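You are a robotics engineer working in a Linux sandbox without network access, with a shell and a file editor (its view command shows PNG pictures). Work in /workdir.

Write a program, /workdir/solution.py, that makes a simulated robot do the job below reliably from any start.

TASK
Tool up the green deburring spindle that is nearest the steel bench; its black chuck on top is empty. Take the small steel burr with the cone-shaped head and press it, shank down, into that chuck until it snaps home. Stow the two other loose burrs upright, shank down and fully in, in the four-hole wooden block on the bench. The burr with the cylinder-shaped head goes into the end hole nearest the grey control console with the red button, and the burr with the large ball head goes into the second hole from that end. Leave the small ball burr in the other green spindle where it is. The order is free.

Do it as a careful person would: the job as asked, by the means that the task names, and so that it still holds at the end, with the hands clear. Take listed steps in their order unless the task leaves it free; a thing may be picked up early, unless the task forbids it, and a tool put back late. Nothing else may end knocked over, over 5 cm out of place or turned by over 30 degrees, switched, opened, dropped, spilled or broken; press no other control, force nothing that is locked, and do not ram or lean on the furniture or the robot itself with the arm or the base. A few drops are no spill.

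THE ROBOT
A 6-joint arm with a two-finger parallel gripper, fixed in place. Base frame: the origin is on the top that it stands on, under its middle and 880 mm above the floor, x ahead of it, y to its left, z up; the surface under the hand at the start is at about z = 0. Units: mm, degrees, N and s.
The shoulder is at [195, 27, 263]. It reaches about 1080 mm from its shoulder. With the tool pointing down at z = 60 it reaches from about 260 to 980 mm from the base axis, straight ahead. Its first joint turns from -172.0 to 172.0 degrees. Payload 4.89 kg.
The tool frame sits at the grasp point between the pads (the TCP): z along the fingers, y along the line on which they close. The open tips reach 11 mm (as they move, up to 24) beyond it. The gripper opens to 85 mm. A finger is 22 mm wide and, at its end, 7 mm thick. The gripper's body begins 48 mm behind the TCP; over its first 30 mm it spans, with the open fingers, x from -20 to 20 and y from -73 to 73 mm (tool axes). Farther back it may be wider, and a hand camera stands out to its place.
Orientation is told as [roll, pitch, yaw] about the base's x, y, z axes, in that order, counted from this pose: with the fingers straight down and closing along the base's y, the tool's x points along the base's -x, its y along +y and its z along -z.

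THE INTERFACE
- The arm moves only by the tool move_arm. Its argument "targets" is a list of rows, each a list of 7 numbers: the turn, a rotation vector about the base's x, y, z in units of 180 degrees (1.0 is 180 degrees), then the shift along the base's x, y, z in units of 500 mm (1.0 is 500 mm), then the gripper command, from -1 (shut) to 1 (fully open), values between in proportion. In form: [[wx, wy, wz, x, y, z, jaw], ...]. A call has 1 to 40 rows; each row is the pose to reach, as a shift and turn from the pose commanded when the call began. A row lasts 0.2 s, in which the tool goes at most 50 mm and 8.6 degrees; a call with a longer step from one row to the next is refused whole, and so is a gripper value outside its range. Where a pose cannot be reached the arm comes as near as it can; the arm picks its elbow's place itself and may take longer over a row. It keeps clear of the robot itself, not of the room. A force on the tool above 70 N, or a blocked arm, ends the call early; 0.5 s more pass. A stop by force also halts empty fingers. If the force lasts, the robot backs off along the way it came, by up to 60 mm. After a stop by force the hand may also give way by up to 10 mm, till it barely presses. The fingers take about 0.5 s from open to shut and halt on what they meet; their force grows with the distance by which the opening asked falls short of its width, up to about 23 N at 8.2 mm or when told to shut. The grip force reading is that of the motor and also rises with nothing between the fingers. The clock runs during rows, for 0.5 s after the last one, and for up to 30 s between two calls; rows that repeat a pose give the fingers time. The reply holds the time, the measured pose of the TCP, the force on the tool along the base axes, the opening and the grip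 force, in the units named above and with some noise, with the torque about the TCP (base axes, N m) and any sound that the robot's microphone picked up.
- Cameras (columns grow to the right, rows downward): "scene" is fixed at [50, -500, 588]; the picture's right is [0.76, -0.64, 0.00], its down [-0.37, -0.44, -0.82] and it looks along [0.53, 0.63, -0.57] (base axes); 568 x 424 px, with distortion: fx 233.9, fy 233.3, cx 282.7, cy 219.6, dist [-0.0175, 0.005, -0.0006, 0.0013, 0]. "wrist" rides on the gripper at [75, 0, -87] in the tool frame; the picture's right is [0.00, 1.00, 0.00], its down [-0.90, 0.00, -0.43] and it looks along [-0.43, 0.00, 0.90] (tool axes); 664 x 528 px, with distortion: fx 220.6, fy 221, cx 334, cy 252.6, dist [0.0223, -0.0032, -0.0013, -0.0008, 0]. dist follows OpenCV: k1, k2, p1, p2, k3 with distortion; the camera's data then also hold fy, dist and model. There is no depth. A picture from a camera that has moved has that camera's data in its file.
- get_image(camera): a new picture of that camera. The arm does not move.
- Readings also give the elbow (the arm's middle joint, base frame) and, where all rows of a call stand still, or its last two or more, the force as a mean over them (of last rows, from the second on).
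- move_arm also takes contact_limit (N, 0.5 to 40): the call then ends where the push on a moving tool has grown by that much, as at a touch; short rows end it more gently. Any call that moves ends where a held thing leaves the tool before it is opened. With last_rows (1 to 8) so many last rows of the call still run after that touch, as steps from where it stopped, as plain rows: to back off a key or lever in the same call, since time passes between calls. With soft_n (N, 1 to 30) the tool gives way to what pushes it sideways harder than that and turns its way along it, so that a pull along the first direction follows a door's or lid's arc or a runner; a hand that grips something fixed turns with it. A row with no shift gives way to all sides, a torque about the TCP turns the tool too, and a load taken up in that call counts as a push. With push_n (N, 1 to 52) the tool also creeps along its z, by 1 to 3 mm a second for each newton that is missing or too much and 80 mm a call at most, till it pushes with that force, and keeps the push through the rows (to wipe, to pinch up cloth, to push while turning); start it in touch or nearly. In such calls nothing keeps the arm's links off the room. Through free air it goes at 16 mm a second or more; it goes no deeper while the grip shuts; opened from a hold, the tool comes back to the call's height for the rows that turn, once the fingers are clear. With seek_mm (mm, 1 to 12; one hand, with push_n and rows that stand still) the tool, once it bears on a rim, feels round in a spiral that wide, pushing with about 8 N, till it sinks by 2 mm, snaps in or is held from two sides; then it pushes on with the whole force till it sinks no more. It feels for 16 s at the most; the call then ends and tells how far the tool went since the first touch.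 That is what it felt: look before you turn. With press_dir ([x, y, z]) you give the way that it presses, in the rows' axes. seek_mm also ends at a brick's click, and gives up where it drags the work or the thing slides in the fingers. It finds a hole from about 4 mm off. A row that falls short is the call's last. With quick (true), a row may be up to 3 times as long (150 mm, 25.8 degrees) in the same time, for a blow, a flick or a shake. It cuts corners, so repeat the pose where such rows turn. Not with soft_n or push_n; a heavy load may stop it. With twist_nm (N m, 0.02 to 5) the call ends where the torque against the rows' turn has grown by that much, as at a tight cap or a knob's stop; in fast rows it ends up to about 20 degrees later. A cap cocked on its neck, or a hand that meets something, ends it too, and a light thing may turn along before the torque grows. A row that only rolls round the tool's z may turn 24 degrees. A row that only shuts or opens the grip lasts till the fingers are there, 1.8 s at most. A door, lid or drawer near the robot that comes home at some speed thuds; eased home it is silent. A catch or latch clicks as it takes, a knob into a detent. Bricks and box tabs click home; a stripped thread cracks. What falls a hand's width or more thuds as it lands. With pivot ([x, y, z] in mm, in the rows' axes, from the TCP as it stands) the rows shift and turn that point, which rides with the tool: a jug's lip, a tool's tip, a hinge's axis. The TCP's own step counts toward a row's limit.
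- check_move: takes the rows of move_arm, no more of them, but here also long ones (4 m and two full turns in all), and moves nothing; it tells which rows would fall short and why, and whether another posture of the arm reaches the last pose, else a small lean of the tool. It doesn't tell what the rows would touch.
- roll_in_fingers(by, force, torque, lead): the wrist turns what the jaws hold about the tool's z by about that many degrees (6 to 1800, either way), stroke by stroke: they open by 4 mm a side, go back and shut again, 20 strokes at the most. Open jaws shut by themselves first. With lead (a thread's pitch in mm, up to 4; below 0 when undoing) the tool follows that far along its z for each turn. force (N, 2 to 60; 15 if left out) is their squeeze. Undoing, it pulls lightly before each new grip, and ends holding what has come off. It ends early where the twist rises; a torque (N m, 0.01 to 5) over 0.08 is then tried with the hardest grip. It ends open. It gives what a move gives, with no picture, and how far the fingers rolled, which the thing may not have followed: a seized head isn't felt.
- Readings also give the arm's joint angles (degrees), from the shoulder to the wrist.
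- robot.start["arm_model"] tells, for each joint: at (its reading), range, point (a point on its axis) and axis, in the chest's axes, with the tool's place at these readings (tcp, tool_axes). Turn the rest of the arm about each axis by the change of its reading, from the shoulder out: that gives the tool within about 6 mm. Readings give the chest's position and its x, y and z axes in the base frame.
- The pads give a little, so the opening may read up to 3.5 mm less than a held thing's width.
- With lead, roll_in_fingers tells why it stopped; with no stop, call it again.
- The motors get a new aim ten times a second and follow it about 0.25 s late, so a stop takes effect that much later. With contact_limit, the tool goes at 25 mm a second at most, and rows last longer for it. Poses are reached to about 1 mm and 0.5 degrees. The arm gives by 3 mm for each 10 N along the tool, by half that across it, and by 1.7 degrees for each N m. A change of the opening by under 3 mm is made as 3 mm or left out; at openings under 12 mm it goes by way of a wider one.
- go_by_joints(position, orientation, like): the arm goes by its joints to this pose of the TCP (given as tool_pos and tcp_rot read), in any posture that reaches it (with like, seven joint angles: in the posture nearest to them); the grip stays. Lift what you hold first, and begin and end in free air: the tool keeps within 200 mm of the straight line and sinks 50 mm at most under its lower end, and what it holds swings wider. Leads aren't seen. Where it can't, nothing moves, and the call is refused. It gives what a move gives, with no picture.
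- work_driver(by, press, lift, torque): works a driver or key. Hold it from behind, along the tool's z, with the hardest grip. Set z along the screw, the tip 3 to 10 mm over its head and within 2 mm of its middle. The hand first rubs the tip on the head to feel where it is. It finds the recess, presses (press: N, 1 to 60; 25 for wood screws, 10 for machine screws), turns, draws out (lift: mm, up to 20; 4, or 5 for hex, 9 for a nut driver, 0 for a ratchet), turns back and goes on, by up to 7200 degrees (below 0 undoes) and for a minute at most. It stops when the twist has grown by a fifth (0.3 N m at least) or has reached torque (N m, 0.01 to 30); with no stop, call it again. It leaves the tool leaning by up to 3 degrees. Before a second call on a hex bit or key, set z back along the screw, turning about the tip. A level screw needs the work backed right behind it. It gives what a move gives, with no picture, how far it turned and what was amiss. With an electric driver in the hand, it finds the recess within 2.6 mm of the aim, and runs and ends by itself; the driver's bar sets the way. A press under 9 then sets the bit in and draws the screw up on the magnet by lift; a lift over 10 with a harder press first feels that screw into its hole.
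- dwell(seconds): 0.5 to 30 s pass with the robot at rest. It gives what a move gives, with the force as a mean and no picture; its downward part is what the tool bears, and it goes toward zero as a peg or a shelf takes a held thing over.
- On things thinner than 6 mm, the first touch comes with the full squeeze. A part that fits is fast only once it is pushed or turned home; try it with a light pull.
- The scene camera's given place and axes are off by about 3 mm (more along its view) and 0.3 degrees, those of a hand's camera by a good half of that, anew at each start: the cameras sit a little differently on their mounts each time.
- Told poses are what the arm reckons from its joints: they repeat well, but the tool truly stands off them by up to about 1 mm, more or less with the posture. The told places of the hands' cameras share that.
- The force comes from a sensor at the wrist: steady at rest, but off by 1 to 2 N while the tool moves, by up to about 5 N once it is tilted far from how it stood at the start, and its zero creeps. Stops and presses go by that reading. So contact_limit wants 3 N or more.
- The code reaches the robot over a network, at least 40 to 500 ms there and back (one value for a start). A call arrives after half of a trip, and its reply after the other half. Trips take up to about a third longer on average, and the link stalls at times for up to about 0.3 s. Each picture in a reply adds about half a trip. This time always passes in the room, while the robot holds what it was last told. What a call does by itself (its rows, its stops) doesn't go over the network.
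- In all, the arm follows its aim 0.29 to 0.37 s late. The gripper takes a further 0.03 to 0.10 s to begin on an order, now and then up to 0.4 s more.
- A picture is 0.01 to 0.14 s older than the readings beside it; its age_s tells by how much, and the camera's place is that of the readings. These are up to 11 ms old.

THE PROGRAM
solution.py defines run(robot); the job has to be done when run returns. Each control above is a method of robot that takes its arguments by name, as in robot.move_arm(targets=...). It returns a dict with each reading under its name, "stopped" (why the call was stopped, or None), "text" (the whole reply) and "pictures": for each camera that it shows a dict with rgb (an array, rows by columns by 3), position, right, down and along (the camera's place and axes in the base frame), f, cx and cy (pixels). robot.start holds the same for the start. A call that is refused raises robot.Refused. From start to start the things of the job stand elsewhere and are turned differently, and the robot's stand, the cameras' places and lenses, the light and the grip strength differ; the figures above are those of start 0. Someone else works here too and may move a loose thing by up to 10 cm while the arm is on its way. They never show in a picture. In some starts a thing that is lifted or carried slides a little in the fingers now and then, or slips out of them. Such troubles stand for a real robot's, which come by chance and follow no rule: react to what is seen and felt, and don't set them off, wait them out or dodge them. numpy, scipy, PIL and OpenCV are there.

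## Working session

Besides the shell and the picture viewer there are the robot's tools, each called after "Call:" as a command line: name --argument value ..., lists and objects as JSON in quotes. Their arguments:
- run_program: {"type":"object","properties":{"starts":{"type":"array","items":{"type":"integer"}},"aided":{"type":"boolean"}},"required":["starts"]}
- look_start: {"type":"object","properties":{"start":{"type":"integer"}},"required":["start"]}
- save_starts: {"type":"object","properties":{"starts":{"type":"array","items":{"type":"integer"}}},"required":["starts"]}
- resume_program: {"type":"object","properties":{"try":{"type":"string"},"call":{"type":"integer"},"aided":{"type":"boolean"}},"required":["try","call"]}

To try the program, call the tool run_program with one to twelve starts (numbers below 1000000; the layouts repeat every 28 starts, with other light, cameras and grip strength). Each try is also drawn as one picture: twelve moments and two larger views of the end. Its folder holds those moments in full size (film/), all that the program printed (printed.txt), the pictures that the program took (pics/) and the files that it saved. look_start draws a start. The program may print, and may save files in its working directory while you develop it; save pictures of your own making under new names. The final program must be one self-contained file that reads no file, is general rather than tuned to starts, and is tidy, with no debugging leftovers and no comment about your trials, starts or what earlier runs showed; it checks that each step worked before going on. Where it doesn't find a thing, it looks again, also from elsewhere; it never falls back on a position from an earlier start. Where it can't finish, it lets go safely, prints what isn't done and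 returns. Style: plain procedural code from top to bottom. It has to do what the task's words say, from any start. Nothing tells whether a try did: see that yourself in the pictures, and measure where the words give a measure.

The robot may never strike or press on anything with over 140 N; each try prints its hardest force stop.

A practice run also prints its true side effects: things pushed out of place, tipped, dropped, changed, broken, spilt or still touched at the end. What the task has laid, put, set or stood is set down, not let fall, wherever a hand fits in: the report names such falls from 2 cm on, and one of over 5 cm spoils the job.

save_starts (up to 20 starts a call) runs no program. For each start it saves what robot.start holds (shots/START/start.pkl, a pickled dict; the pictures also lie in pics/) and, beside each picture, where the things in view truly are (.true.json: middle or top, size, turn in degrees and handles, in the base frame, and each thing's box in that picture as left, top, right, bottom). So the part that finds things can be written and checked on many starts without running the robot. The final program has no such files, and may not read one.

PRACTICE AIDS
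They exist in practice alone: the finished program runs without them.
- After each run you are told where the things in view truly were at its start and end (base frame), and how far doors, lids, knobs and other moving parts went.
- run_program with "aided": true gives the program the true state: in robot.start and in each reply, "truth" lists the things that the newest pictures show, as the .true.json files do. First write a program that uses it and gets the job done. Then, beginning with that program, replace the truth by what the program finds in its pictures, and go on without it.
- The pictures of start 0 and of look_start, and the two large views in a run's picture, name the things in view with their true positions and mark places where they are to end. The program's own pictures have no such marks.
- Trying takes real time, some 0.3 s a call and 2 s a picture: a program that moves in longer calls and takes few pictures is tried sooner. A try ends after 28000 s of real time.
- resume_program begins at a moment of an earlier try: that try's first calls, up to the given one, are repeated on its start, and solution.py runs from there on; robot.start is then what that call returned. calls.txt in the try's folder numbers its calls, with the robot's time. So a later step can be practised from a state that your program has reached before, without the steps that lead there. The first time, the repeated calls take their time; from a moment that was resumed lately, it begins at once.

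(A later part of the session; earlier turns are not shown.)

```bash
cd /workdir; ls; ls src dev runs | head -100; cat src/a_head.py src/b_pic.py
```

```text
crop.py
dev
last.sh
mont.py
pics
runs
shots
solution.py
src
start0
tab.py
dev:
base.py
cam.py
e1.py
e2.py
e3.py
e4.py
e5.py
e6.py
off.py
t1.py
t2.py
t3.py

runs:
002_start1
004_start0
005_start4
006_start0
007_start0
008_start28
009_start2

src:
a_head.py
b_pic.py
c_fit.py
d_room.py
e_move.py
f_find.py
"""Press the cone burr into the near spindle and stow the two other burrs in the block.

Lengths are in mm, angles in degrees and forces in N. Places are in the robot's base frame
unless they are called "tool" or "cell" places. A burr is told by its tip (the end of its
shank) and its axis (from the tip to the head).
"""
from types import SimpleNamespace as Record

import cv2
import numpy as np
from scipy.optimize import least_squares
from scipy.spatial.transform import Rotation

UP = np.array([0.0, 0.0, 1.0])
FINGERS_DOWN = np.diag([-1.0, 1.0, -1.0])
CAMERA_IN_TOOL = np.array([75.0, 0.0, -87.7])

# The shank and the head of each burr as rows of (distance from the tip, radius).
BALL_ARC = np.radians(np.arange(30, 181, 15))
SHAPES = {
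    "cone": (np.array([[0, 3], [32, 3.0]]),
             np.array([[32, 3.6], [34, 5.6], [40, 4.2], [46, 2.1], [50, 0.1]])),
    "cylinder": (np.array([[0, 3], [32, 3.0]]), np.array([[32, 4.2], [33, 5], [48, 5.0]])),
    "ball": (np.array([[0, 3], [34, 3.0]]),
             np.c_[39 - 5.9 * np.cos(BALL_ARC), 0.05 + 5.8 * np.sin(BALL_ARC)]),
}
LENGTH = {"cone": 50.0, "cylinder": 48.0, "ball": 45.0}
GRIP_AT = {"cone": 34.0, "cylinder": 40.0, "ball": 39.0}
HEAD_RADIUS = {"cone": 5.5, "cylinder": 5.0, "ball": 5.7}

# The block, whose middle on the bench is the origin of the cell frame.
# The cell's y runs along the block, away from the console; holes count from the console.
BLOCK_TOP = 28.0
HOLE_FLOOR = 8.0
HOLE_RADIUS = 3.5
HOLE_Y = (-54.0, -18.0, 18.0, 54.0)
GOAL_HOLE = {"cylinder": 0, "ball": 1}
CHUCK_TOP = 282.0
CHUCK_DEPTH = 18.0
BORE_RADIUS = 3.2


class Stuck(Exception):
    """A step that cannot be carried out."""


# ---------------------------------------------------------------- geometry

def unit(v):
    return np.asarray(v, float) / (np.linalg.norm(v, axis=-1, keepdims=True) + 1e-12)


def norm(v):
    return float(np.linalg.norm(v))


def turn(degrees):
    return Rotation.from_rotvec(degrees, degrees=True).as_matrix()


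def turn_between(a, b):
    across = np.cross(a, b)
    return turn(unit(across) * np.degrees(np.arctan2(norm(across), a @ b)))


def angle_between(a, b):
    return float(np.degrees(np.arccos(np.clip(unit(a) @ unit(b), -1, 1))))


def heading(degrees):
    return np.array([np.cos(np.radians(degrees)), np.sin(np.radians(degrees)), 0.0])


def bearing(v):
    return float(np.degrees(np.arctan2(v[1], v[0])))


def wrap(degrees):
    return (degrees + 180) % 360 - 180


def attitude(yaw, lean=0.0):
    """Tool axes for a yaw; a positive lean lowers the camera's side of the hand."""
    return turn([0, 0, yaw]) @ turn([0, -lean, 0]) @ FINGERS_DOWN


def box_corners(low, high):
    return np.array([[x, y, z] for x in (low[0], high[0]) for y in (low[1], high[1])
                     for z in (low[2], high[2])], float)


def box_distance(points, low, high):
    out = np.maximum(np.asarray(low) - points, points - np.asarray(high))
    return np.linalg.norm(np.maximum(out, 0), axis=-1) + np.minimum(out.max(-1), 0)


def segment_distance(points, a, b):
    share = np.clip((points - a) @ (b - a) / ((b - a) @ (b - a)), 0, 1)
    return np.linalg.norm(points - a - share[..., None] * (b - a), axis=-1)


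# ---------------------------------------------------------------- pictures

def finger_reach(width):
    """How far the fingertips lie beyond the TCP at this opening."""
    return 24.0 - 13.0 * (width / 85.0) ** 2


def make_view(picture, pos=None, rot=None, width=None):
    """A picture with its camera; for the wrist camera also the hand's pose and opening."""
    rgb = np.asarray(picture["rgb"])
    view = Record(rgb=rgb, grey=cv2.GaussianBlur(rgb.astype(np.float32).mean(2), (0, 0), 0.5),
                  origin=np.array(picture["position"], float),
                  axes=np.array([picture["right"], picture["down"], picture["along"]], float),
                  focal=np.array([picture["f"], picture.get("fy", picture["f"])], float),
                  centre=np.array([picture["cx"], picture["cy"]], float),
                  dist=np.array(picture.get("dist", np.zeros(5)), float),
                  pos=pos, rot=rot, free=np.ones(rgb.shape[:2], np.uint8))
    view.told = view.origin, view.axes
    view.width = width
    if pos is not None:
        mask_hand(view)
    return view


def mount_camera(view, offset):
    """Correct a wrist view by the camera's offset on its mount: a shift and a turn."""
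    origin, axes = view.told
    view.origin, view.axes = origin + offset[:3] @ axes, turn(offset[3:]) @ axes


def mask_hand(view):
    """Mark where the picture is not hidden by the hand itself."""
    half, reach = view.width / 2, finger_reach(view.width)
    view.free[:] = 1
    view.free[380:] = 0
    for side in (-1, 1):
        pad = box_corners((-11, side * half, reach - 38), (11, side * (half + 7), reach))
        back = box_corners((-11, side * (half + 6), reach - 45), (11, side * (half + 15), reach - 3))
        link = np.vstack([box_corners((-19, side * (half + 1), reach - 60),
                                      (19, side * (half + 30), reach - 42)),
                          box_corners((-19, side * 10, -62), (19, side * 72, -55))])
        for part in (pad, back, link):
            hull = cv2.convexHull(project(view, view.pos + part @ view.rot.T).astype(np.float32))
            cv2.fillConvexPoly(view.free, np.round(hull * 8).astype(np.int32), 0, shift=3)
    view.free = cv2.erode(view.free, np.ones((3, 3), np.uint8))


def project(view, points):
    local = (np.asarray(points, float) - view.origin) @ view.axes.T
    depth = np.maximum(local[..., 2], 1e-3)
    x, y = np.clip(local[..., 0] / depth, -2.2, 2.2), np.clip(local[..., 1] / depth, -2.2, 2.2)
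    k1, k2, p1, p2, k3 = view.dist
    r = x * x + y * y
    gain = 1 + r * (k1 + r * (k2 + r * k3))
    bent = np.stack([x * gain + 2 * p1 * x * y + p2 * (r + 2 * x * x),
                     y * gain + 2 * p2 * x * y + p1 * (r + 2 * y * y)], -1)
    return bent * view.focal + view.centre


def rays(view, pixels):
    matrix = np.array([[view.focal[0], 0, view.centre[0]], [0, view.focal[1], view.centre[1]],
                       [0, 0, 1]])
    flat = cv2.undistortPoints(np.array(pixels, float).reshape(-1, 1, 2), matrix, view.dist)[:, 0]
    return unit(np.c_[flat, np.ones(len(flat))] @ view.axes)


def on_level(view, pixels, z):
    """Where the rays through these pixels meet the level z."""
    way = rays(view, pixels)
    return view.origin + way * ((z - view.origin[2]) / np.minimum(way[:, 2], -1e-3))[:, None]


def pixels_per_mm(view, point):
    return view.focal[0] / max((point - view.origin) @ view.axes[2], 1.0)


def sample(image, pixels, how=cv2.INTER_LINEAR):
    spots = np.asarray(pixels, np.float32)
    rows = spots.reshape(-1, spots.shape[-2], 2)
    return cv2.remap(image, rows, None, how).reshape(spots.shape[:-1] + image.shape[2:])


def in_sight(view, pixels):
    return sample(view.free, pixels, cv2.INTER_NEAREST) > 0


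def blobs(mask, least):
    """The pixels (column, row) of each patch of a mask, the largest patch first."""
    count, labels, stats, _ = cv2.connectedComponentsWithStats(mask.astype(np.uint8))
    found = []
    for index in sorted(range(1, count), key=lambda i: -stats[i, 4]):
        left, top, wide, high, area = stats[index]
        if area >= least:
            patch = labels[top:top + high, left:left + wide] == index
            found.append(np.argwhere(patch)[:, ::-1] + [left, top])
    return found
```

```bash
cd /workdir; cat src/c_fit.py src/d_room.py src/e_move.py
```

```text
# ---------------------------------------------------------------- fitting a burr's outline

def burr_outline(view, kind, tip, axis, floor=None):
    """Points on the burr's outline in a view, with their outward normals in the picture.

    Points below the level floor (inside a hole) and points behind the hand are left out.
    """
    side = unit(np.cross(axis, view.origin - tip))
    around = np.linspace(0, 2 * np.pi, 24, endpoint=False)[:, None]
    ring = np.cos(around) * side + np.sin(around) * np.cross(side, axis)
    loops = []
    for part in SHAPES[kind]:
        solid = (tip + part[:, 0, None, None] * axis + part[:, 1, None, None] * ring).reshape(-1, 3)
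        flat = project(view, solid)
        order = cv2.convexHull(flat.astype(np.float32), returnPoints=False)[:, 0]
        order = np.r_[order, order[0]]
        edge = np.diff(flat[order], axis=0)
        loops.append((solid[order], flat[order], unit(edge[:, ::-1] * [1, -1]),
                      np.r_[0, np.cumsum(np.linalg.norm(edge, axis=1))]))
    points, normals = [], []
    for (solid, _, outward, run), (_, other, other_outward, _) in zip(loops, loops[::-1]):
        marks = np.linspace(0, run[-1], int(np.clip(run[-1] / 1.2, 12, 90)), endpoint=False)
        spots = np.stack([np.interp(marks, run, solid[:, i]) for i in range(3)], 1)
        flat = project(view, spots)
        keep = (flat @ other_outward.T - (other[:-1] * other_outward).sum(1)).max(1) > 0.8
        keep &= in_sight(view, flat)
        if floor is not None:
            keep &= spots[:, 2] > floor
        points.append(spots[keep])
        normals.append(outward[np.clip(np.searchsorted(run, marks, "right") - 1,
                                       0, len(outward) - 1)][keep])
    return np.vstack(points), np.vstack(normals)


def edge_strength(view, pixels, normals):
    """The relative rise of brightness across these pixels, along the normals."""
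    inner = sample(view.grey, pixels - 0.8 * normals)
    outer = sample(view.grey, pixels + 0.8 * normals)
    return (outer - inner) / (outer + inner + 30), outer - inner


def find_edges(view, pixels, normals, reach):
    """For each pixel, how far along its normal the best dark-to-light edge lies, and its worth."""
    steps = np.arange(-reach - 0.5, reach + 0.6, 0.25)
    strength, rise = edge_strength(view, pixels[:, None] + steps[:, None] * normals[:, None],
                                   normals[:, None])
    peak = np.zeros_like(rise, bool)
    peak[:, 2:-2] = (rise[:, 2:-2] >= rise[:, 1:-3]) & (rise[:, 2:-2] > rise[:, 3:-1])
    merit = np.where(peak, np.tanh(strength / 0.15), 0) * np.exp(-0.5 * (steps / reach) ** 2)
    best = np.clip(merit.argmax(1), 2, len(steps) - 3)
    rows = np.arange(len(pixels))
    before, here, after = (rise[rows, best + i] for i in (-2, 0, 2))
    fine = np.clip(0.25 * (after - before) / np.maximum(2 * here - before - after, 1e-3), -0.2, 0.2)
    worth = np.clip((strength[rows, best] - 0.02) / 0.06, 0, 1) * (merit.max(1) > 0)
    return steps[best] + fine, worth


def carry_points(points, old, new):
    """Points of a burr as they lie once the burr has gone from one (tip, axis) to another."""
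    along = (points - old[0]) @ old[1]
    return points + (new[0] - old[0]) + along[:, None] * (new[1] - old[1])


def fit_burr(views, kind, pose_of, spread, start=None, floor=None, reaches=(3, 2, 1.5, 1, 1)):
    """Fit a burr to the edges in the views.

    pose_of maps numbers, which are expected to be zero within spread, to a tip and an axis.
    Gives the burr with its support: the share of its outline that lies on an edge.
    """
    spread = np.r_[spread, 0.25]
    numbers = np.zeros(len(spread))
    if start is not None:
        numbers[:-1] = start
    support, seen = 0.0, 0
    for stage, reach in enumerate((*reaches, 1.0)):
        pose = pose_of(numbers[:-1])
        nudged = [pose_of(numbers[:-1] + 0.05 * step) for step in np.eye(len(spread) - 1)]
        slopes, gaps, worths = [], [], []
        for view in views:
            points, normals = burr_outline(view, kind, *pose, floor)
            if len(points) < 8:
                continue
            pixels = project(view, points)
            gap, worth = find_edges(view, pixels + numbers[-1] * normals, normals, reach)
            moves = [((project(view, carry_points(points, pose, other)) - pixels) * normals).sum(1)
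                     for other in nudged]
            slopes.append(np.c_[np.array(moves).T / 0.05, np.ones(len(points))])
            gaps.append(gap)
            worths.append(worth)
        if not gaps:
            break
        slope, gap, worth = np.vstack(slopes), np.concatenate(gaps), np.concatenate(worths)
        if stage == len(reaches):
            support, seen = float(np.mean(worth * np.exp(-0.5 * (gap / 0.55) ** 2))), len(gap)
            break
        change = np.zeros(len(spread))
        for scale in (reach, reach / 2, reach / 3):
            weight = 2 * worth / (1 + ((gap - slope @ change) / scale) ** 2) ** 2
            change = np.linalg.solve((slope.T * weight) @ slope + np.diag(spread ** -2),
                                     (slope.T * weight) @ gap - numbers / spread ** 2)
        numbers += change
    tip, axis = pose_of(numbers[:-1])
    return Record(kind=kind, tip=tip, axis=axis, support=support, seen=seen, numbers=numbers[:-1])


def free_pose(kind, tip, axis, frame):
    """A pose_of for fit_burr: shifts of the head along a frame's axes, then two swivels."""
    head = tip + GRIP_AT[kind] * axis
    first = unit(frame[:, 1] - (frame[:, 1] @ axis) * axis)
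    second = np.cross(first, axis)

    def pose_of(numbers):
        way = unit(axis + np.tan(np.radians(numbers[3])) * first
                   + np.tan(np.radians(numbers[4])) * second)
        return head + frame @ numbers[:3] - GRIP_AT[kind] * way, way
    return pose_of


# ---------------------------------------------------------------- the arm and the room

def measure_arm(model, chest):
    """The arm's link lengths from its model."""
    points, across = np.array(model["point"], float), np.array(model["axis"][1], float)
    links = np.diff(np.vstack([points, model["tcp"]]), axis=0)
    flat = np.linalg.norm(links - np.outer(links @ across, across), axis=1)
    wrist = np.array(model["tool_axes"][2], float)
    return Record(root=points[0] + chest, upper=flat[2], fore=flat[3],
                  shoulder_out=(points[1] - points[0]) @ across,
                  fore_out=(points[4] - points[0]) @ across,
                  wrist_out=(points[5] - points[0]) @ across,
                  wrist=norm(links[5] - (links[5] @ wrist) * wrist),
                  tool=(links[5] + links[6]) @ wrist)


def wrist_frame(arm, pos, along):
    """The wrist's middle, the axis of the arm's bending joints and that of the fifth joint."""
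    middle = pos - arm.tool * along
    out = middle - arm.root
    swing = np.degrees(np.arcsin(min(arm.wrist_out / max(norm(out[:2]), 1.0), 1.0)))
    across = heading(bearing(out) - swing + 90)
    return middle, across, unit(np.cross(across, along))


def wrist_roll(arm, pos, rot):
    """The angle of the last joint in this pose."""
    fifth = wrist_frame(arm, pos, rot[:, 2])[2]
    return float(np.degrees(np.arctan2(np.cross(fifth, rot[:, 0]) @ rot[:, 2], fifth @ rot[:, 0])))


def arm_balls(arm, pos, rot):
    """Balls (middles, radii) that cover the wrist and the arm, and the room left in the joints."""
    along = rot[:, 2]
    middle, across, fifth = wrist_frame(arm, pos, along)
    second = middle + arm.wrist * fifth
    first = second - (arm.wrist_out - arm.fore_out) * across
    hub = arm.root + arm.fore_out * across
    span = min(norm(first - hub), arm.upper + arm.fore - 1)
    way = unit(first - hub)
    run = (span ** 2 + arm.upper ** 2 - arm.fore ** 2) / (2 * span)
    elbow = hub + run * way + np.sqrt(max(arm.upper ** 2 - run ** 2, 0)) * np.cross(way, across)
    out = (arm.shoulder_out - arm.fore_out) * across
    links = [(pos - 135 * along, middle - 15 * along, 40, 7), (middle, second + 15 * fifth, 42, 6),
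             (second, first - 15 * across, 42, 7), (first, elbow, 46, 12),
             (elbow + out, hub + out, 62, 12)]
    middles = np.vstack([np.linspace(a, b, count) for a, b, _, count in links])
    radii = np.concatenate([np.full(count, radius) for _, _, radius, count in links])
    room = min(norm((middle - arm.root)[:2]) - 190, (span - 190) / 2,
               (arm.upper + arm.fore - 40 - norm(first - hub)) / 2,
               66 - abs(angle_between(across, along) - 90), 170 - abs(wrist_roll(arm, pos, rot)) + 6)
    return middles, radii, room, (hub + out, elbow + out)


def hand_boxes(width):
    """The hand as boxes in the tool frame; the first four are the fingers' ends."""
    half, reach = width / 2, finger_reach(width)
    right = [((-11, half, reach - 38), (11, half + 7, reach)),
             ((-11, half + 7, reach - 38), (11, half + 14, reach - 3)),
             ((-17, half, reach - 70), (17, half + 23, reach - 36))]
    for share in np.linspace(0, 1, 5):
        y = half + 25 + share * (40 - 0.38 * width)
        z = reach - 46 - share * 38
        right.append(((-17, 0, z - 16), (17, y, z)))
    boxes = []
    for low, high in right:
        boxes += [(low, high), ((low[0], -high[1], low[2]), (high[0], -low[1], high[2]))]
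    boxes += [((-20, -52, -100), (20, 52, -48)), ((-36, -22, -135), (36, 22, -97)),
              ((-58, -22, -126), (-36, 22, -77)), ((60, -17, -120), (101, 17, -82)),
              ((36, -9, -131), (75, 9, -103))]
    return np.array(boxes, float)


def hand_shape(job, width):
    """The hand's boxes, points on their edges, and which of those lie on the fingers' ends."""
    width = round(width)
    if width not in job.hands:
        boxes, points, ends = hand_boxes(width), [], []
        for index, (low, high) in enumerate(boxes):
            counts = np.ceil((high - low) / 12).astype(int) + 1
            grid = np.indices(counts).reshape(3, -1).T
            grid = grid[((grid == 0) | (grid == counts - 1)).sum(1) >= 2]
            points.append(low + grid / (counts - 1) * (high - low))
            ends.append(np.full(len(grid), index < 4))
        job.hands[width] = boxes, np.vstack(points), np.concatenate(ends)
    return job.hands[width]


def to_cell(job, points):
    return (points - job.origin) @ job.frame


def from_cell(job, points):
    return job.origin + np.asarray(points, float) @ job.frame.T


def hole_mouth(job, index):
    return from_cell(job, [0, HOLE_Y[index], BLOCK_TOP])


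def burr_balls(burr):
    """Balls (middles, radii) that cover a burr."""
    along = np.arange(3, LENGTH[burr.kind] - 3, 3.0)
    radii = np.where(along > 31, HEAD_RADIUS[burr.kind] + 0.5, 3.0)
    return burr.tip + along[:, None] * burr.axis, radii


def furniture_gap(job, points):
    """How far each point is from the furniture and the robot's foot, less the berth they get."""
    local = to_cell(job, points)
    gap = np.minimum(box_distance(points, (-260, -200, -10), (150, 200, 32)) - 3,
                     segment_distance(points, job.arm.root * [1, 1, 0], job.arm.root) - 85)
    for low, high, berth in job.furniture.values():
        gap = np.minimum(gap, box_distance(local, low, high) - berth)
    return gap


def clearance(job, pos, rot, width, ignore=None, carried=None):
    """The least room to spare around the hand, the arm and a carried burr in this pose."""
    boxes, points, ends = hand_shape(job, width)
    points = pos + points @ rot.T
    middles, radii, room, upper_arm = arm_balls(job.arm, pos, rot)
    gaps = [room, furniture_gap(job, points).min(), points[~ends, 2].min() - 3,
            (furniture_gap(job, middles[:7]) - radii[:7]).min() - 2,
            (furniture_gap(job, middles[7:32]) - radii[7:32]).min() - 10,
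            (middles[:, 2] - radii).min() - 20,
            segment_distance(points[::5], *upper_arm).min() - 80,
            (segment_distance(middles[:13], *upper_arm) - radii[:13]).min() - 70]
    others = [burr_balls(burr) for kind, burr in job.burrs.items() if kind != ignore]
    for spots, sizes in others:
        local = (spots - pos) @ rot
        gaps.append((box_distance(local[:, None], boxes[:, 0], boxes[:, 1]).min(1) - sizes).min() - 1.5)
        gaps.append((np.linalg.norm(middles - spots[-1], axis=1) - radii).min() - 15)
    if carried is not None:
        spots, sizes = burr_balls(carried)
        spots = pos + spots @ rot.T
        gaps += [(furniture_gap(job, spots) - sizes).min() - 3, (spots[:, 2] - sizes).min() - 3]
        gaps += [np.linalg.norm(spots[:, None] - other, axis=2).min() - 16 for other, _ in others]
    return float(min(gaps))


def between(job, start, end, share):
    """A pose on the way between two; the last joint turns evenly, so it stays in its range."""
    pos = start[0] + share * (end[0] - start[0])
    swing = Rotation.from_matrix(turn_between(start[1][:, 2], end[1][:, 2])).as_rotvec(degrees=True)
    along = turn(share * swing) @ start[1][:, 2]
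    rolls = [wrist_roll(job.arm, *pose) for pose in (start, end)]
    x = turn(along * (rolls[0] + share * (rolls[1] - rolls[0]))) @ wrist_frame(job.arm, pos, along)[2]
    return pos, np.column_stack([x, np.cross(along, x), along])


def way_length(job, start, end, stride, twist):
    """How many steps of this stride and twist lead from one pose to the other."""
    roll = wrap(bearing(wrist_frame(job.arm, end[0], end[1][:, 2])[1])
                - bearing(wrist_frame(job.arm, start[0], start[1][:, 2])[1]))
    roll -= wrist_roll(job.arm, *end) - wrist_roll(job.arm, *start)
    swing = angle_between(start[1][:, 2], end[1][:, 2])
    return max(norm(end[0] - start[0]) / stride, (abs(roll) + swing) / twist)


def way_clearance(job, poses, width, enough=-np.inf, **options):
    """The least clearance on the way through these poses; it gives up below enough."""
    least = np.inf
    for start, end in zip(poses, poses[1:]):
        count = int(way_length(job, start, end, 10, 5)) + 1
        for share in np.linspace(1, 0, count, endpoint=False):
            least = min(least, clearance(job, *between(job, start, end, share), width, **options))
            if least < enough:
                return least
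    return least


def plan_route(job, goal, width):
    """The lowest of a few routes to the goal that keeps clear of everything."""
    start = job.pos, job.rot
    options = dict(carried=job.held)
    routes = [[start, goal]]
    for level in (70, 110, 160, 230, 300, 350, 400):
        raised = [(np.r_[pos[:2], max(pos[2], level)], rot) for pos, rot in (start, goal)]
        routes.append([start, *raised, goal])
        for place in ((-40, 50), (-90, 20), (30, 90)):
            spot = from_cell(job, [*place, level])
            routes.append([start, raised[0], (spot, start[1]), (spot, goal[1]), raised[1], goal])
            upright = turn_between(goal[1][:, 2], -UP) @ goal[1]
            routes.append([start, raised[0], (spot, upright), raised[1], goal])
    ends = min(clearance(job, *pose, width, **options) for pose in (start, goal))
    for wanted in (min(ends - 0.5, 10), min(ends - 2, 4), min(ends - 3, 0)):
        for route in routes:
            if way_clearance(job, route, width, wanted, **options) >= wanted:
                return route[1:]
    raise Stuck("no clear way for the arm")


# ---------------------------------------------------------------- moving and looking

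def take_readings(job, reply):
    job.pos = np.array(reply["tool_pos"], float)
    job.rot = Rotation.from_euler("xyz", reply["tcp_rot"], degrees=True).as_matrix() @ FINGERS_DOWN
    job.width = float(reply["gripper_width"])
    job.force = np.array(reply["wrist_force"], float)
    job.text = reply["text"]


def rows_for(job, poses):
    """Rows of move_arm for these poses, counted from the pose last commanded."""
    return [[*(Rotation.from_matrix(rot @ job.aim[1].T).as_rotvec() / np.pi).tolist(),
             *((pos - job.aim[0]) / 500).tolist(), job.opening / 42.5 - 1] for pos, rot in poses]


def send(job, poses, **options):
    """Run through poses, one to a row. Tells whether the arm was stopped on the way."""
    while poses:
        count = 1
        while (count < min(len(poses), 40)
               and Rotation.from_matrix(poses[count][1] @ job.aim[1].T).magnitude() < 2.8):
            count += 1
        reply = job.robot.move_arm(targets=rows_for(job, poses[:count]), **options)
        take_readings(job, reply)
        job.stopped = reply["stopped"]
        if job.stopped:
            job.aim = job.pos, job.rot
            return True
        job.aim, poses = poses[count - 1], poses[count:]
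    return False


def glide(job, route, stride=30.0):
    """Go through the route's poses, starting and ending each leg gently."""
    poses, start = [], job.aim
    for end in route:
        length = way_length(job, start, end, stride, 5)
        if length > 0.003:
            count = int(np.ceil(1.4 * length)) + (length > 0.2)
            steps = np.linspace(0, 1, count + 1)[1:]
            poses += [between(job, start, end, share)
                      for share in steps - 0.35 * np.sin(2 * np.pi * steps) / (2 * np.pi)]
            start = end
    if send(job, poses + [route[-1]]):
        raise Stuck(f"the arm was stopped: {job.stopped}")
    if norm(job.pos - job.aim[0]) > 1.5 and norm(job.force) < 4:
        job.aim = job.pos, job.rot


def travel(job, pos, rot):
    """Go to a pose by a clear route."""
    glide(job, plan_route(job, (pos, rot), job.width), 22.0 if job.held else 32.0)


def settle(job, pos, rot, point=np.zeros(3), within=0.25):
    """Go to a pose close by, and trim until this point of the tool is where it should be."""
    glide(job, [(pos, rot)], 12.0)
    for _ in range(5):
        miss = pos + rot @ point - job.pos - job.rot @ point
        if norm(miss[:2]) < within and abs(miss[2]) < 0.6:
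            break
        send(job, [(job.aim[0] + 0.8 * miss, job.aim[1])] * 2)


def feel(job, shift, limit=3.0, stride=1.5):
    """Shift the tool until it touches something. Tells whether it did."""
    count = int(np.ceil(norm(shift) / stride))
    poses = [(job.aim[0] + shift * share, job.aim[1]) for share in np.linspace(0, 1, count + 1)[1:]]
    return send(job, poses, contact_limit=limit)


def set_jaws(job, opening):
    job.opening = float(opening)
    send(job, [job.aim] * 4)


def look(job):
    """A wrist picture from where the arm stands."""
    view = make_view(job.robot.get_image(camera="wrist")["pictures"]["wrist"],
                     job.pos, job.rot, job.width)
    mount_camera(view, job.mount)
    return view


def in_reach(job, pos, rot):
    """Whether the robot itself finds this pose reachable."""
    count = int(way_length(job, job.aim, (pos, rot), 120, 25)) + 1
    over = (np.r_[pos[:2], max(pos[2], job.pos[2])], rot)
    poses = [between(job, job.aim, over, share) for share in np.linspace(0, 1, count + 1)[1:]]
    try:
        return "every row is in reach" in job.robot.check_move(
            targets=rows_for(job, poses + [(pos, rot)]))["text"]
    except job.robot.Refused:
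        return False


def look_from(job, place, yaw):
    """A picture with the camera at this place, or a little higher, and near this yaw."""
    for rise in (0, 30, 70, 120, 200):
        for swing in (0, 15, -15, 30, -30, 50, -50, 75, -75, 110, -110):
            rot = attitude(yaw + swing)
            pos = place + rise * UP - rot @ CAMERA_IN_TOOL
            if clearance(job, pos, rot, job.width, carried=job.held) > 10:
                travel(job, pos, rot)
                return [look(job)]
    return []
```

```bash
cd /workdir; cat src/f_find.py; cat dev/off.py dev/base.py dev/t2.py last.sh mont.py
```

```text
# ---------------------------------------------------------------- finding the fixed things

def colour_mask(view, low, high, vivid, bright):
    """Pixels of this range of hues, once the picture's greys have been made neutral."""
    if not hasattr(view, "hsv"):
        rgb = cv2.GaussianBlur(view.rgb.astype(np.float32), (0, 0), 0.6)
        greys = (view.grey > np.percentile(view.grey, 60)) & (np.ptp(rgb, axis=2) < 0.25 * view.grey)
        white = np.median(rgb[greys], axis=0) if greys.any() else np.full(3, 160, np.float32)
        view.hsv = cv2.cvtColor(rgb / white, cv2.COLOR_RGB2HSV)
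    hue, saturation, value = np.moveaxis(view.hsv, 2, 0)
    return ((hue - low) % 360 < high - low) & (saturation > vivid) & (value > bright) & (view.free > 0)


def block_guesses(view):
    """Wooden patches of about the block's size, as (middle, bearing), the likeliest first."""
    wood = cv2.morphologyEx(colour_mask(view, 18, 44, 0.3, 0.4).astype(np.uint8),
                            cv2.MORPH_CLOSE, np.ones((3, 3), np.uint8))
    guesses = []
    for pixels in blobs(wood, 60):
        spots = on_level(view, pixels, BLOCK_TOP - 4)[:, :2]
        middle, sizes, slant = cv2.minAreaRect(spots.astype(np.float32))
        if 220 < norm(middle) < 900 and 85 < max(sizes) < 210 and 25 < min(sizes) < 100:
            misfit = abs(max(sizes) - 153) + abs(min(sizes) - 48)
            guesses.append((misfit, np.array([*middle, 0.0]), slant + 90 * (sizes[1] > sizes[0])))
    return [guess[1:] for guess in sorted(guesses, key=lambda guess: guess[0])]


def hole_merit(view, middles, rim=5.6):
    """How much each place looks like a dark hole of about 7 mm in a lighter, level face."""
    ring = np.array([heading(degrees) for degrees in range(0, 360, 30)])
    inside = sample(view.grey, project(view, middles[:, None] + 1.4 * ring[::2])).mean(1)
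    pixels = project(view, middles[:, None] + rim * ring)
    around = np.sort(sample(view.grey, pixels), axis=1)[:, 1]
    return (around - inside) / (around + inside + 10) * in_sight(view, pixels).all(1)


def level_grid(reach, step):
    marks = np.arange(-reach, reach + step / 2, step)
    return np.array([[x, y, 0.0] for x in marks for y in marks])


def find_hole(view, guess, reach, radius):
    """The middle of the open hole within reach of the guess, on the guess's level, or None."""
    middles = guess + level_grid(reach, 0.5)
    merit = hole_merit(view, middles)
    if merit.max() < 0.15:
        return None
    middle, grown = middles[merit.argmax()], 0.0
    ring = np.array([heading(degrees) for degrees in range(0, 360, 12)])
    for search in (2, 1.2, 1):
        points = middle + (radius + grown) * ring
        pixels = project(view, points)
        along = project(view, points + 0.1 * np.cross(UP, ring)) - pixels
        normals = unit(along[:, ::-1] * [1, -1])
        normals *= np.sign((normals * (pixels - pixels.mean(0))).sum(1))[:, None]
        gap, worth = find_edges(view, pixels, normals, search)
        slope = np.array([((project(view, points + 0.1 * way) - pixels) * normals).sum(1) / 0.1
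                          for way in (*np.eye(3)[:2], ring)]).T
        change = np.linalg.solve((slope.T * worth) @ slope + 0.1 * np.eye(3), (slope.T * worth) @ gap)
        middle, grown = middle + [*change[:2], 0], grown + change[2]
    if worth.mean() < 0.8 or np.sqrt(np.mean((gap - slope @ change) ** 2)) > 0.4 or abs(grown) > 0.9:
        return None
    return middle


def set_cell(job, origin, along):
    job.origin = np.array([origin[0], origin[1], 0.0])
    job.frame = turn([0, 0, along - 90])


def high_look(job, place, yaw):
    """A picture from above all the furniture, with the hand over this place."""
    out = (place - job.arm.root) * [1, 1, 0]
    pos = job.arm.root * [1, 1, 0] + unit(out) * max(norm(out), 270) + 400 * UP
    yaw = bearing(out) - 20 + np.clip(wrap(yaw - bearing(out) + 20), -150, 150)
    glide(job, [(pos, attitude(yaw))], 40.0)
    return look(job)


def find_block(job, views):
    """Find the block from above; views are added to as the search goes on."""
    tried = []
    for sweep in range(9):
        for middle, along in [guess for view in views[::-1] for guess in block_guesses(view)]:
            if any(norm(middle - other) < 40 for other in tried):
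                continue
            tried.append(middle)
            views.append(high_look(job, middle + 40 * unit(middle), bearing(middle)))
            for seen, along in block_guesses(views[-1]):
                if norm(seen - middle) < 120:
                    return seen, along
        # Look around from where the hand is, then from farther to the robot's right.
        out = job.pos - job.arm.root
        place = job.pos if sweep % 3 < 2 else job.arm.root + 400 * heading(max(bearing(out) - 35, -80))
        views.append(high_look(job, place, bearing(out) - 20 + (110, -110, 0)[sweep % 3]))
        views.append(make_view(job.robot.get_image(camera="scene")["pictures"]["scene"]))
    raise Stuck("the wooden block was not found")


def red_buttons(view, middle):
    """Red buttons on a yellow collar, as places on the console's level, near the block."""
    collar = cv2.dilate(colour_mask(view, 42, 66, 0.45, 0.5).astype(np.uint8), np.ones((7, 7), np.uint8))
    places = [on_level(view, pixels.mean(0), 255.0)[0]
              for pixels in blobs(colour_mask(view, -20, 12, 0.35, 0.5), 20)
              if collar[pixels[:, 1], pixels[:, 0]].sum() > 4]
    return [place for place in places if 300 < norm((place - middle)[:2]) < 600]


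def green_spindles(view):
    """Places of olive green bodies with black bellows on top."""
    places = []
    for pixels in blobs(colour_mask(view, 72, 120, 0.2, 0.15), 40):
        place = on_level(view, pixels.mean(0), 62.0)[0]
        area = len(pixels) / pixels_per_mm(view, place) ** 2
        top = project(view, place * [1, 1, 0] + level_grid(15, 15) + 135 * UP)
        dark = np.median(sample(view.hsv[..., 2], top))
        if 700 < area < 14000 and dark < 0.4 and in_sight(view, top).all():
            places.append(place * [1, 1, 0])
    return places


def survey_cell(job, views):
    """Find the block, the console's end of it and the spindle that is nearest the bench."""
    middle, along = find_block(job, views)
    for shift in (None, 130, -130, 260, -260):
        if shift is not None:
            across = along + 90 * np.sign(heading(along + 90) @ middle)
            views.append(high_look(job, middle + shift * heading(along) + 30 * heading(across), across))
        buttons = [place for view in views for place in red_buttons(view, middle)
                   if abs((place - middle) @ heading(along + 90)) < 130]
        spindles = [place for view in views for place in green_spindles(view)
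                    if norm(place - middle) < 480]
        if buttons and len(spindles) > 1:
            break
    if not buttons:
        raise Stuck("the console with the red button was not found")
    button = np.median(buttons, axis=0)
    set_cell(job, middle, along + 180 * ((button - middle) @ heading(along) > 0))
    job.furniture = {"block": ((-21, -76, 0), (21, 76, BLOCK_TOP + 1), 1.0),
                     "console": ((-36, -530, 0), (96, -104, 222), 5.0),
                     "switches": ((-66, -510, 50), (-36, -126, 185), 8.0),
                     "button": ((-5, -480, 220), (65, -390, 270), 15.0),
                     "spindle frame": ((100, 70, 0), (900, 480, 25), 10.0),
                     "fence": ((60, 450, 0), (1500, 1500, 2000), 20.0)}
    job.spindle = np.median(spindles, axis=0) if spindles else None
    if spindles:
        mark_spindle(job, job.spindle, 25.0)
    mark_tray(job, views)


def mark_spindle(job, place, doubt):
    x, y, _ = to_cell(job, place)
    job.furniture["spindle"] = ((x - 75, y - 48, 0), (x + 48, y + 48, 160), doubt + 5)
    job.furniture["nose"] = ((x - 17, y - 17, 0), (x + 17, y + 17, CHUCK_TOP - 17), doubt + 2)
    job.furniture["chuck"] = ((x - 9, y - 9, 0), (x + 9, y + 9, CHUCK_TOP), doubt)


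def mark_tray(job, views):
    """Keep clear of the green tray, as far as its rim is seen to reach."""
    corners = []
    for view in views:
        for pixels in blobs(colour_mask(view, 120, 165, 0.2, 0.3), 2500)[:1]:
            spots = to_cell(job, on_level(view, pixels, 40.0))
            eye = to_cell(job, view.origin)
            corners.append((np.percentile(spots[:, :2], 99.7, axis=0), eye[:2]))
    if corners:
        near = np.max([np.where(corner > eye, corner, corner - 0.1 * (eye - corner))
                       for corner, eye in corners], axis=0)
        job.furniture["tray"] = ((near[0] - 270, near[1] - 410, 0), (*near, 42), 4.0)


def locate_holes(job):
    """Fix the block by its holes, seen from several sides, and with it the camera's mounting."""
    yaw = bearing(job.frame[:, 0])
    views = look_from(job, from_cell(job, [-50, 25, 200]), yaw)
    places = np.array([[0, y, BLOCK_TOP] for y in HOLE_Y])
    shifts, best = level_grid(14, 1.0), (0.0,)
    for swing in np.arange(-7, 7.5, 0.7) if views else ():
        holes = from_cell(job, places @ turn([0, 0, swing]).T)
        merit = np.sort([hole_merit(views[0], hole + shifts) for hole in holes], axis=0)[1:].mean(0)
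        best = max(best, (merit.max(), swing, merit.argmax()))
    if best[0] < 0.1:
        raise Stuck("the block's holes were not found")
    set_cell(job, job.origin + shifts[best[2]], yaw + 90 + best[1])
    for place, swing in (((60, 15, 170), 180), ((0, 85, 165), -90), ((-65, 10, 160), 0),
                         ((-15, 10, 165), 0)):
        views += look_from(job, from_cell(job, place), yaw + swing)
    sightings = [(view, index, project(view, hole)) for view in views for index in range(4)
                 for hole in [find_hole(view, hole_mouth(job, index), 4, HOLE_RADIUS)]
                 if hole is not None]
    if len(sightings) < 6:
        raise Stuck("the block's holes were not seen well enough")
    origin, along = job.origin, bearing(job.frame[:, 1])

    def misfit(numbers):
        set_cell(job, origin[:2] + numbers[6:8], along + numbers[8])
        for view in views:
            mount_camera(view, numbers[:6])
        misses = [project(view, hole_mouth(job, index)) - pixel for view, index, pixel in sightings]
        return np.r_[np.ravel(misses) / 0.25, numbers[:3] / 1.5, numbers[3:6] / 0.15]
    numbers = least_squares(misfit, np.zeros(9), loss="soft_l1", f_scale=2.0).x
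    misfit(numbers)
    job.mount = numbers[:6]
    return views


def locate_chuck(job):
    """Find the open bore of the spindle's chuck; gives its mouth."""
    if job.spindle is None:
        raise Stuck("the green spindle was not found")
    yaw = chuck_yaw(job)
    guess, views = job.spindle + CHUCK_TOP * UP, []
    for places in (((-60, 30, 170), (-30, -35, 170)), ((-90, -20, 200), (-10, 20, 190))):
        for place in places:
            views += look_from(job, guess + turn([0, 0, yaw]) @ place, yaw)
        middles = guess + level_grid(50, 1.0)
        merit = np.sort([hole_merit(view, middles) for view in views], axis=0)[-2]
        if merit.max() > 0.15:
            mouth = middles[merit.argmax()]
            mark_spindle(job, mouth, 2.0)
            found = [find_hole(view, mouth, 2, BORE_RADIUS)
                     for place in ((-45, 0, 130), (-15, 0, 130))
                     for view in look_from(job, mouth + turn([0, 0, yaw]) @ place, yaw)]
            found = [hole for hole in found if hole is not None]
            if found:
                return np.mean(found, axis=0)
    raise Stuck("the open bore of the chuck was not found")


def chuck_yaw(job):
    """The yaw at the chuck: the camera looks past it at the bare bench."""
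    return bearing(job.origin - job.spindle) - 30 * np.sign(to_cell(job, job.spindle)[1])


import json,glob,os,sys
import numpy as np, cv2
G={}
for f in sorted(glob.glob('/workdir/src/*.py')):
    exec(compile(open(f).read(),f,'exec'),globals())
MOUNT=np.array([[0,1,0],[-.9025,0,-.4306],[-.4306,0,.9025]])
def lv(f,width=85.,offset=None):
    c=json.load(open(f.replace('.png','.json'))); c['rgb']=cv2.imread(f)[:,:,::-1].copy()
    if 'scene' in f: return make_view(c)
    A=np.array([c['right'],c['down'],c['along']]); R=A.T@MOUNT; p=np.array(c['position'])-R@CAMERA_IN_TOOL
    v=make_view(c,p,R,width)
    if offset is not None: mount_camera(v,np.array(offset))
    return v
def draw(v,b,k=5,half=(45,60),floor=None,mask=True):
    u0,v0=(project(v,b.tip+25*b.axis)-half).round().astype(int)
    M=np.array([[k,0,-u0*k+(k-1)/2],[0,k,-v0*k+(k-1)/2]],float)
    im=cv2.warpAffine((255*(v.rgb[:,:,::-1]/255.)**.7).astype(np.uint8),M,(2*half[0]*k,2*half[1]*k),flags=cv2.INTER_CUBIC)
    if mask:
        m=cv2.warpAffine(v.free,M,(2*half[0]*k,2*half[1]*k),flags=cv2.INTER_NEAREST)
        im[cv2.morphologyEx(m,cv2.MORPH_GRADIENT,np.ones((2,2),np.uint8))>0]=(255,128,0)
    P,N=burr_outline(v,b.kind,b.tip,b.axis,floor)
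    for p in project(v,P): cv2.circle(im,tuple((M@[*p,1]).round().astype(int).tolist()),1,(0,255,0),-1)
    cv2.putText(im,f'{b.kind} {b.support:.2f}',(2,14),0,.5,(0,0,255))
    return im
def sheet(ims,cols,out='/tmp/a.png'):
    ims=list(ims)
    while len(ims)%cols: ims.append(ims[0]*0)
    cv2.imwrite(out,np.vstack([np.hstack(ims[i:i+cols]) for i in range(0,len(ims),cols)]))
np.set_printoptions(precision=2,suppress=True,linewidth=200)
import numpy as np, cv2
from scipy.spatial.transform import Rotation as Rot
R0=np.diag([-1.,1.,-1.])
S={}
def rv(v): return Rot.from_rotvec(np.radians(v)).as_matrix()
def note(r):
    S['r']=r; S['p']=np.array(r['tool_pos'],float); S['R']=Rot.from_euler('xyz',r['tcp_rot'],degrees=True).as_matrix()@R0
    return r
def go(robot,p,R=None,jaw=None,step=40,turn=7,hold=0,**kw):
    if 'cp' not in S: S['cp'],S['cR']=S['p'],S['R']
    if jaw is not None: S['jaw']=jaw
    R=S['cR'] if R is None else R
    p=S['cp'] if p is None else p
    for _ in range(4):
        d=np.array(p,float)-S['cp']; w=np.degrees(Rot.from_matrix(R@S['cR'].T).as_rotvec())
        n=max(1,int(np.ceil(max(np.linalg.norm(d)/step,np.linalg.norm(w)/turn))))
        m=min(n,40-hold)
        rows=[[*(w*i/n/180),*(d*i/n/500),S['jaw']] for i in range(1,m+1)]
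        rows+=[rows[-1]]*hold
        r=note(robot.move_arm(targets=[list(map(float,x)) for x in rows],**kw))
        S['cp'],S['cR']=S['cp']+d*m/n,rv(w*m/n)@S['cR']
        if r['stopped'] or 'push_n' in kw: S['cp'],S['cR']=S['p'],S['R']
        if m==n or r['stopped']: break
    return r
def ori(yaw,pitch=0,roll=0):
    # pitch>0: fingers swing away from the camera side (camera goes underneath)
    return rv([0,0,yaw])@rv([0,-pitch,0])@rv([roll,0,0])@R0
def jw(w): return w/42.5-1
def show(tag,r):
    extra=[l for l in r['text'].split('\n') if not l.startswith(('time','tool_pos','tcp_rot','wrist_','gripper_','joint','elbow','chest'))]
    print(tag,r.get('time'),r['tool_pos'],r['tcp_rot'],'F',r['wrist_force'],'T',r['wrist_torque'],'w',r['gripper_width'],r['gripper_force'],r['stopped'],extra)
def tr(robot,cam='wrist',only='burr'):
    r=robot.get_image(camera=cam)
    for t in r.get('truth',[]):
        if only in t['name'] and 'hole' not in t['name'] and 'small' not in t['name']: print('    ',t['name'],t['centre'],t['tilt'],t['yaw'],t['foot_top_z'])
        if t['name']=='near spindle nose' and t['now']: print('    nose',t['now'])
    return r
from off import *
import pickle
def truth(s):
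    T={}
    for c in ['scene','wrist']:
        for t in json.load(open(f'/workdir/shots/{s}/pics/000_{c}.true.json'))['things']: T.setdefault(t['name'],t)
    return T
if __name__=='__main__':
  for s in range(0,40,2):
    T=truth(s); h4=np.array(T['fourth burr hole']['top']);h3=np.array(T['third burr hole']['top']); y=unit(h3-h4); F=np.column_stack([np.cross(y,UP),y,UP]); O=(h4+54*y)*[1,1,0]
    for c in ('wrist','scene'):
        v=lv(f'/workdir/shots/{s}/pics/000_{c}.png')
        hsv=cv2.cvtColor(cv2.GaussianBlur(v.rgb,(0,0),.8).astype(np.float32)/255,cv2.COLOR_RGB2HSV)
        P=O+np.array([[11,0,28],[158,271,55],[-200,-200,3],[30,-435,255],[-60,60,0]])@F.T
        uv=project(v,P); ok=in_sight(v,uv)
        print(s,c[0],' | '.join(f'{h[0]:4.0f} {h[1]:.2f} {h[2]:.2f}' if o else ' '*14 for h,o in zip(sample(hsv,uv),ok)))
d=$(ls -d /workdir/runs/* | tail -1); echo $d; cat $d/printed.txt; ls $d/pics/*.png | xargs -n1 basename | sed 's/_wrist.png//' | tr '\n' ' '
import sys,cv2,numpy as np
out=sys.argv[1]; cols=int(sys.argv[2]); k=float(sys.argv[3]); fs=sys.argv[4:]
ims=[]
for f in fs:
    box=None
    if ':' in f: f,b=f.split(':'); box=list(map(int,b.split(',')))
    im=cv2.imread(f)
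    if box: im=im[box[1]:box[3],box[0]:box[2]]
    ims.append(cv2.resize(im,None,fx=k,fy=k,interpolation=cv2.INTER_CUBIC if k>1 else cv2.INTER_AREA))
H=max(i.shape[0] for i in ims);W=max(i.shape[1] for i in ims)
ims=[cv2.copyMakeBorder(i,0,H-i.shape[0],0,W-i.shape[1],cv2.BORDER_CONSTANT) for i in ims]
while len(ims)%cols: ims.append(np.zeros_like(ims[0]))
cv2.imwrite(out,np.vstack([np.hstack(ims[i:i+cols]) for i in range(0,len(ims),cols)]))
```

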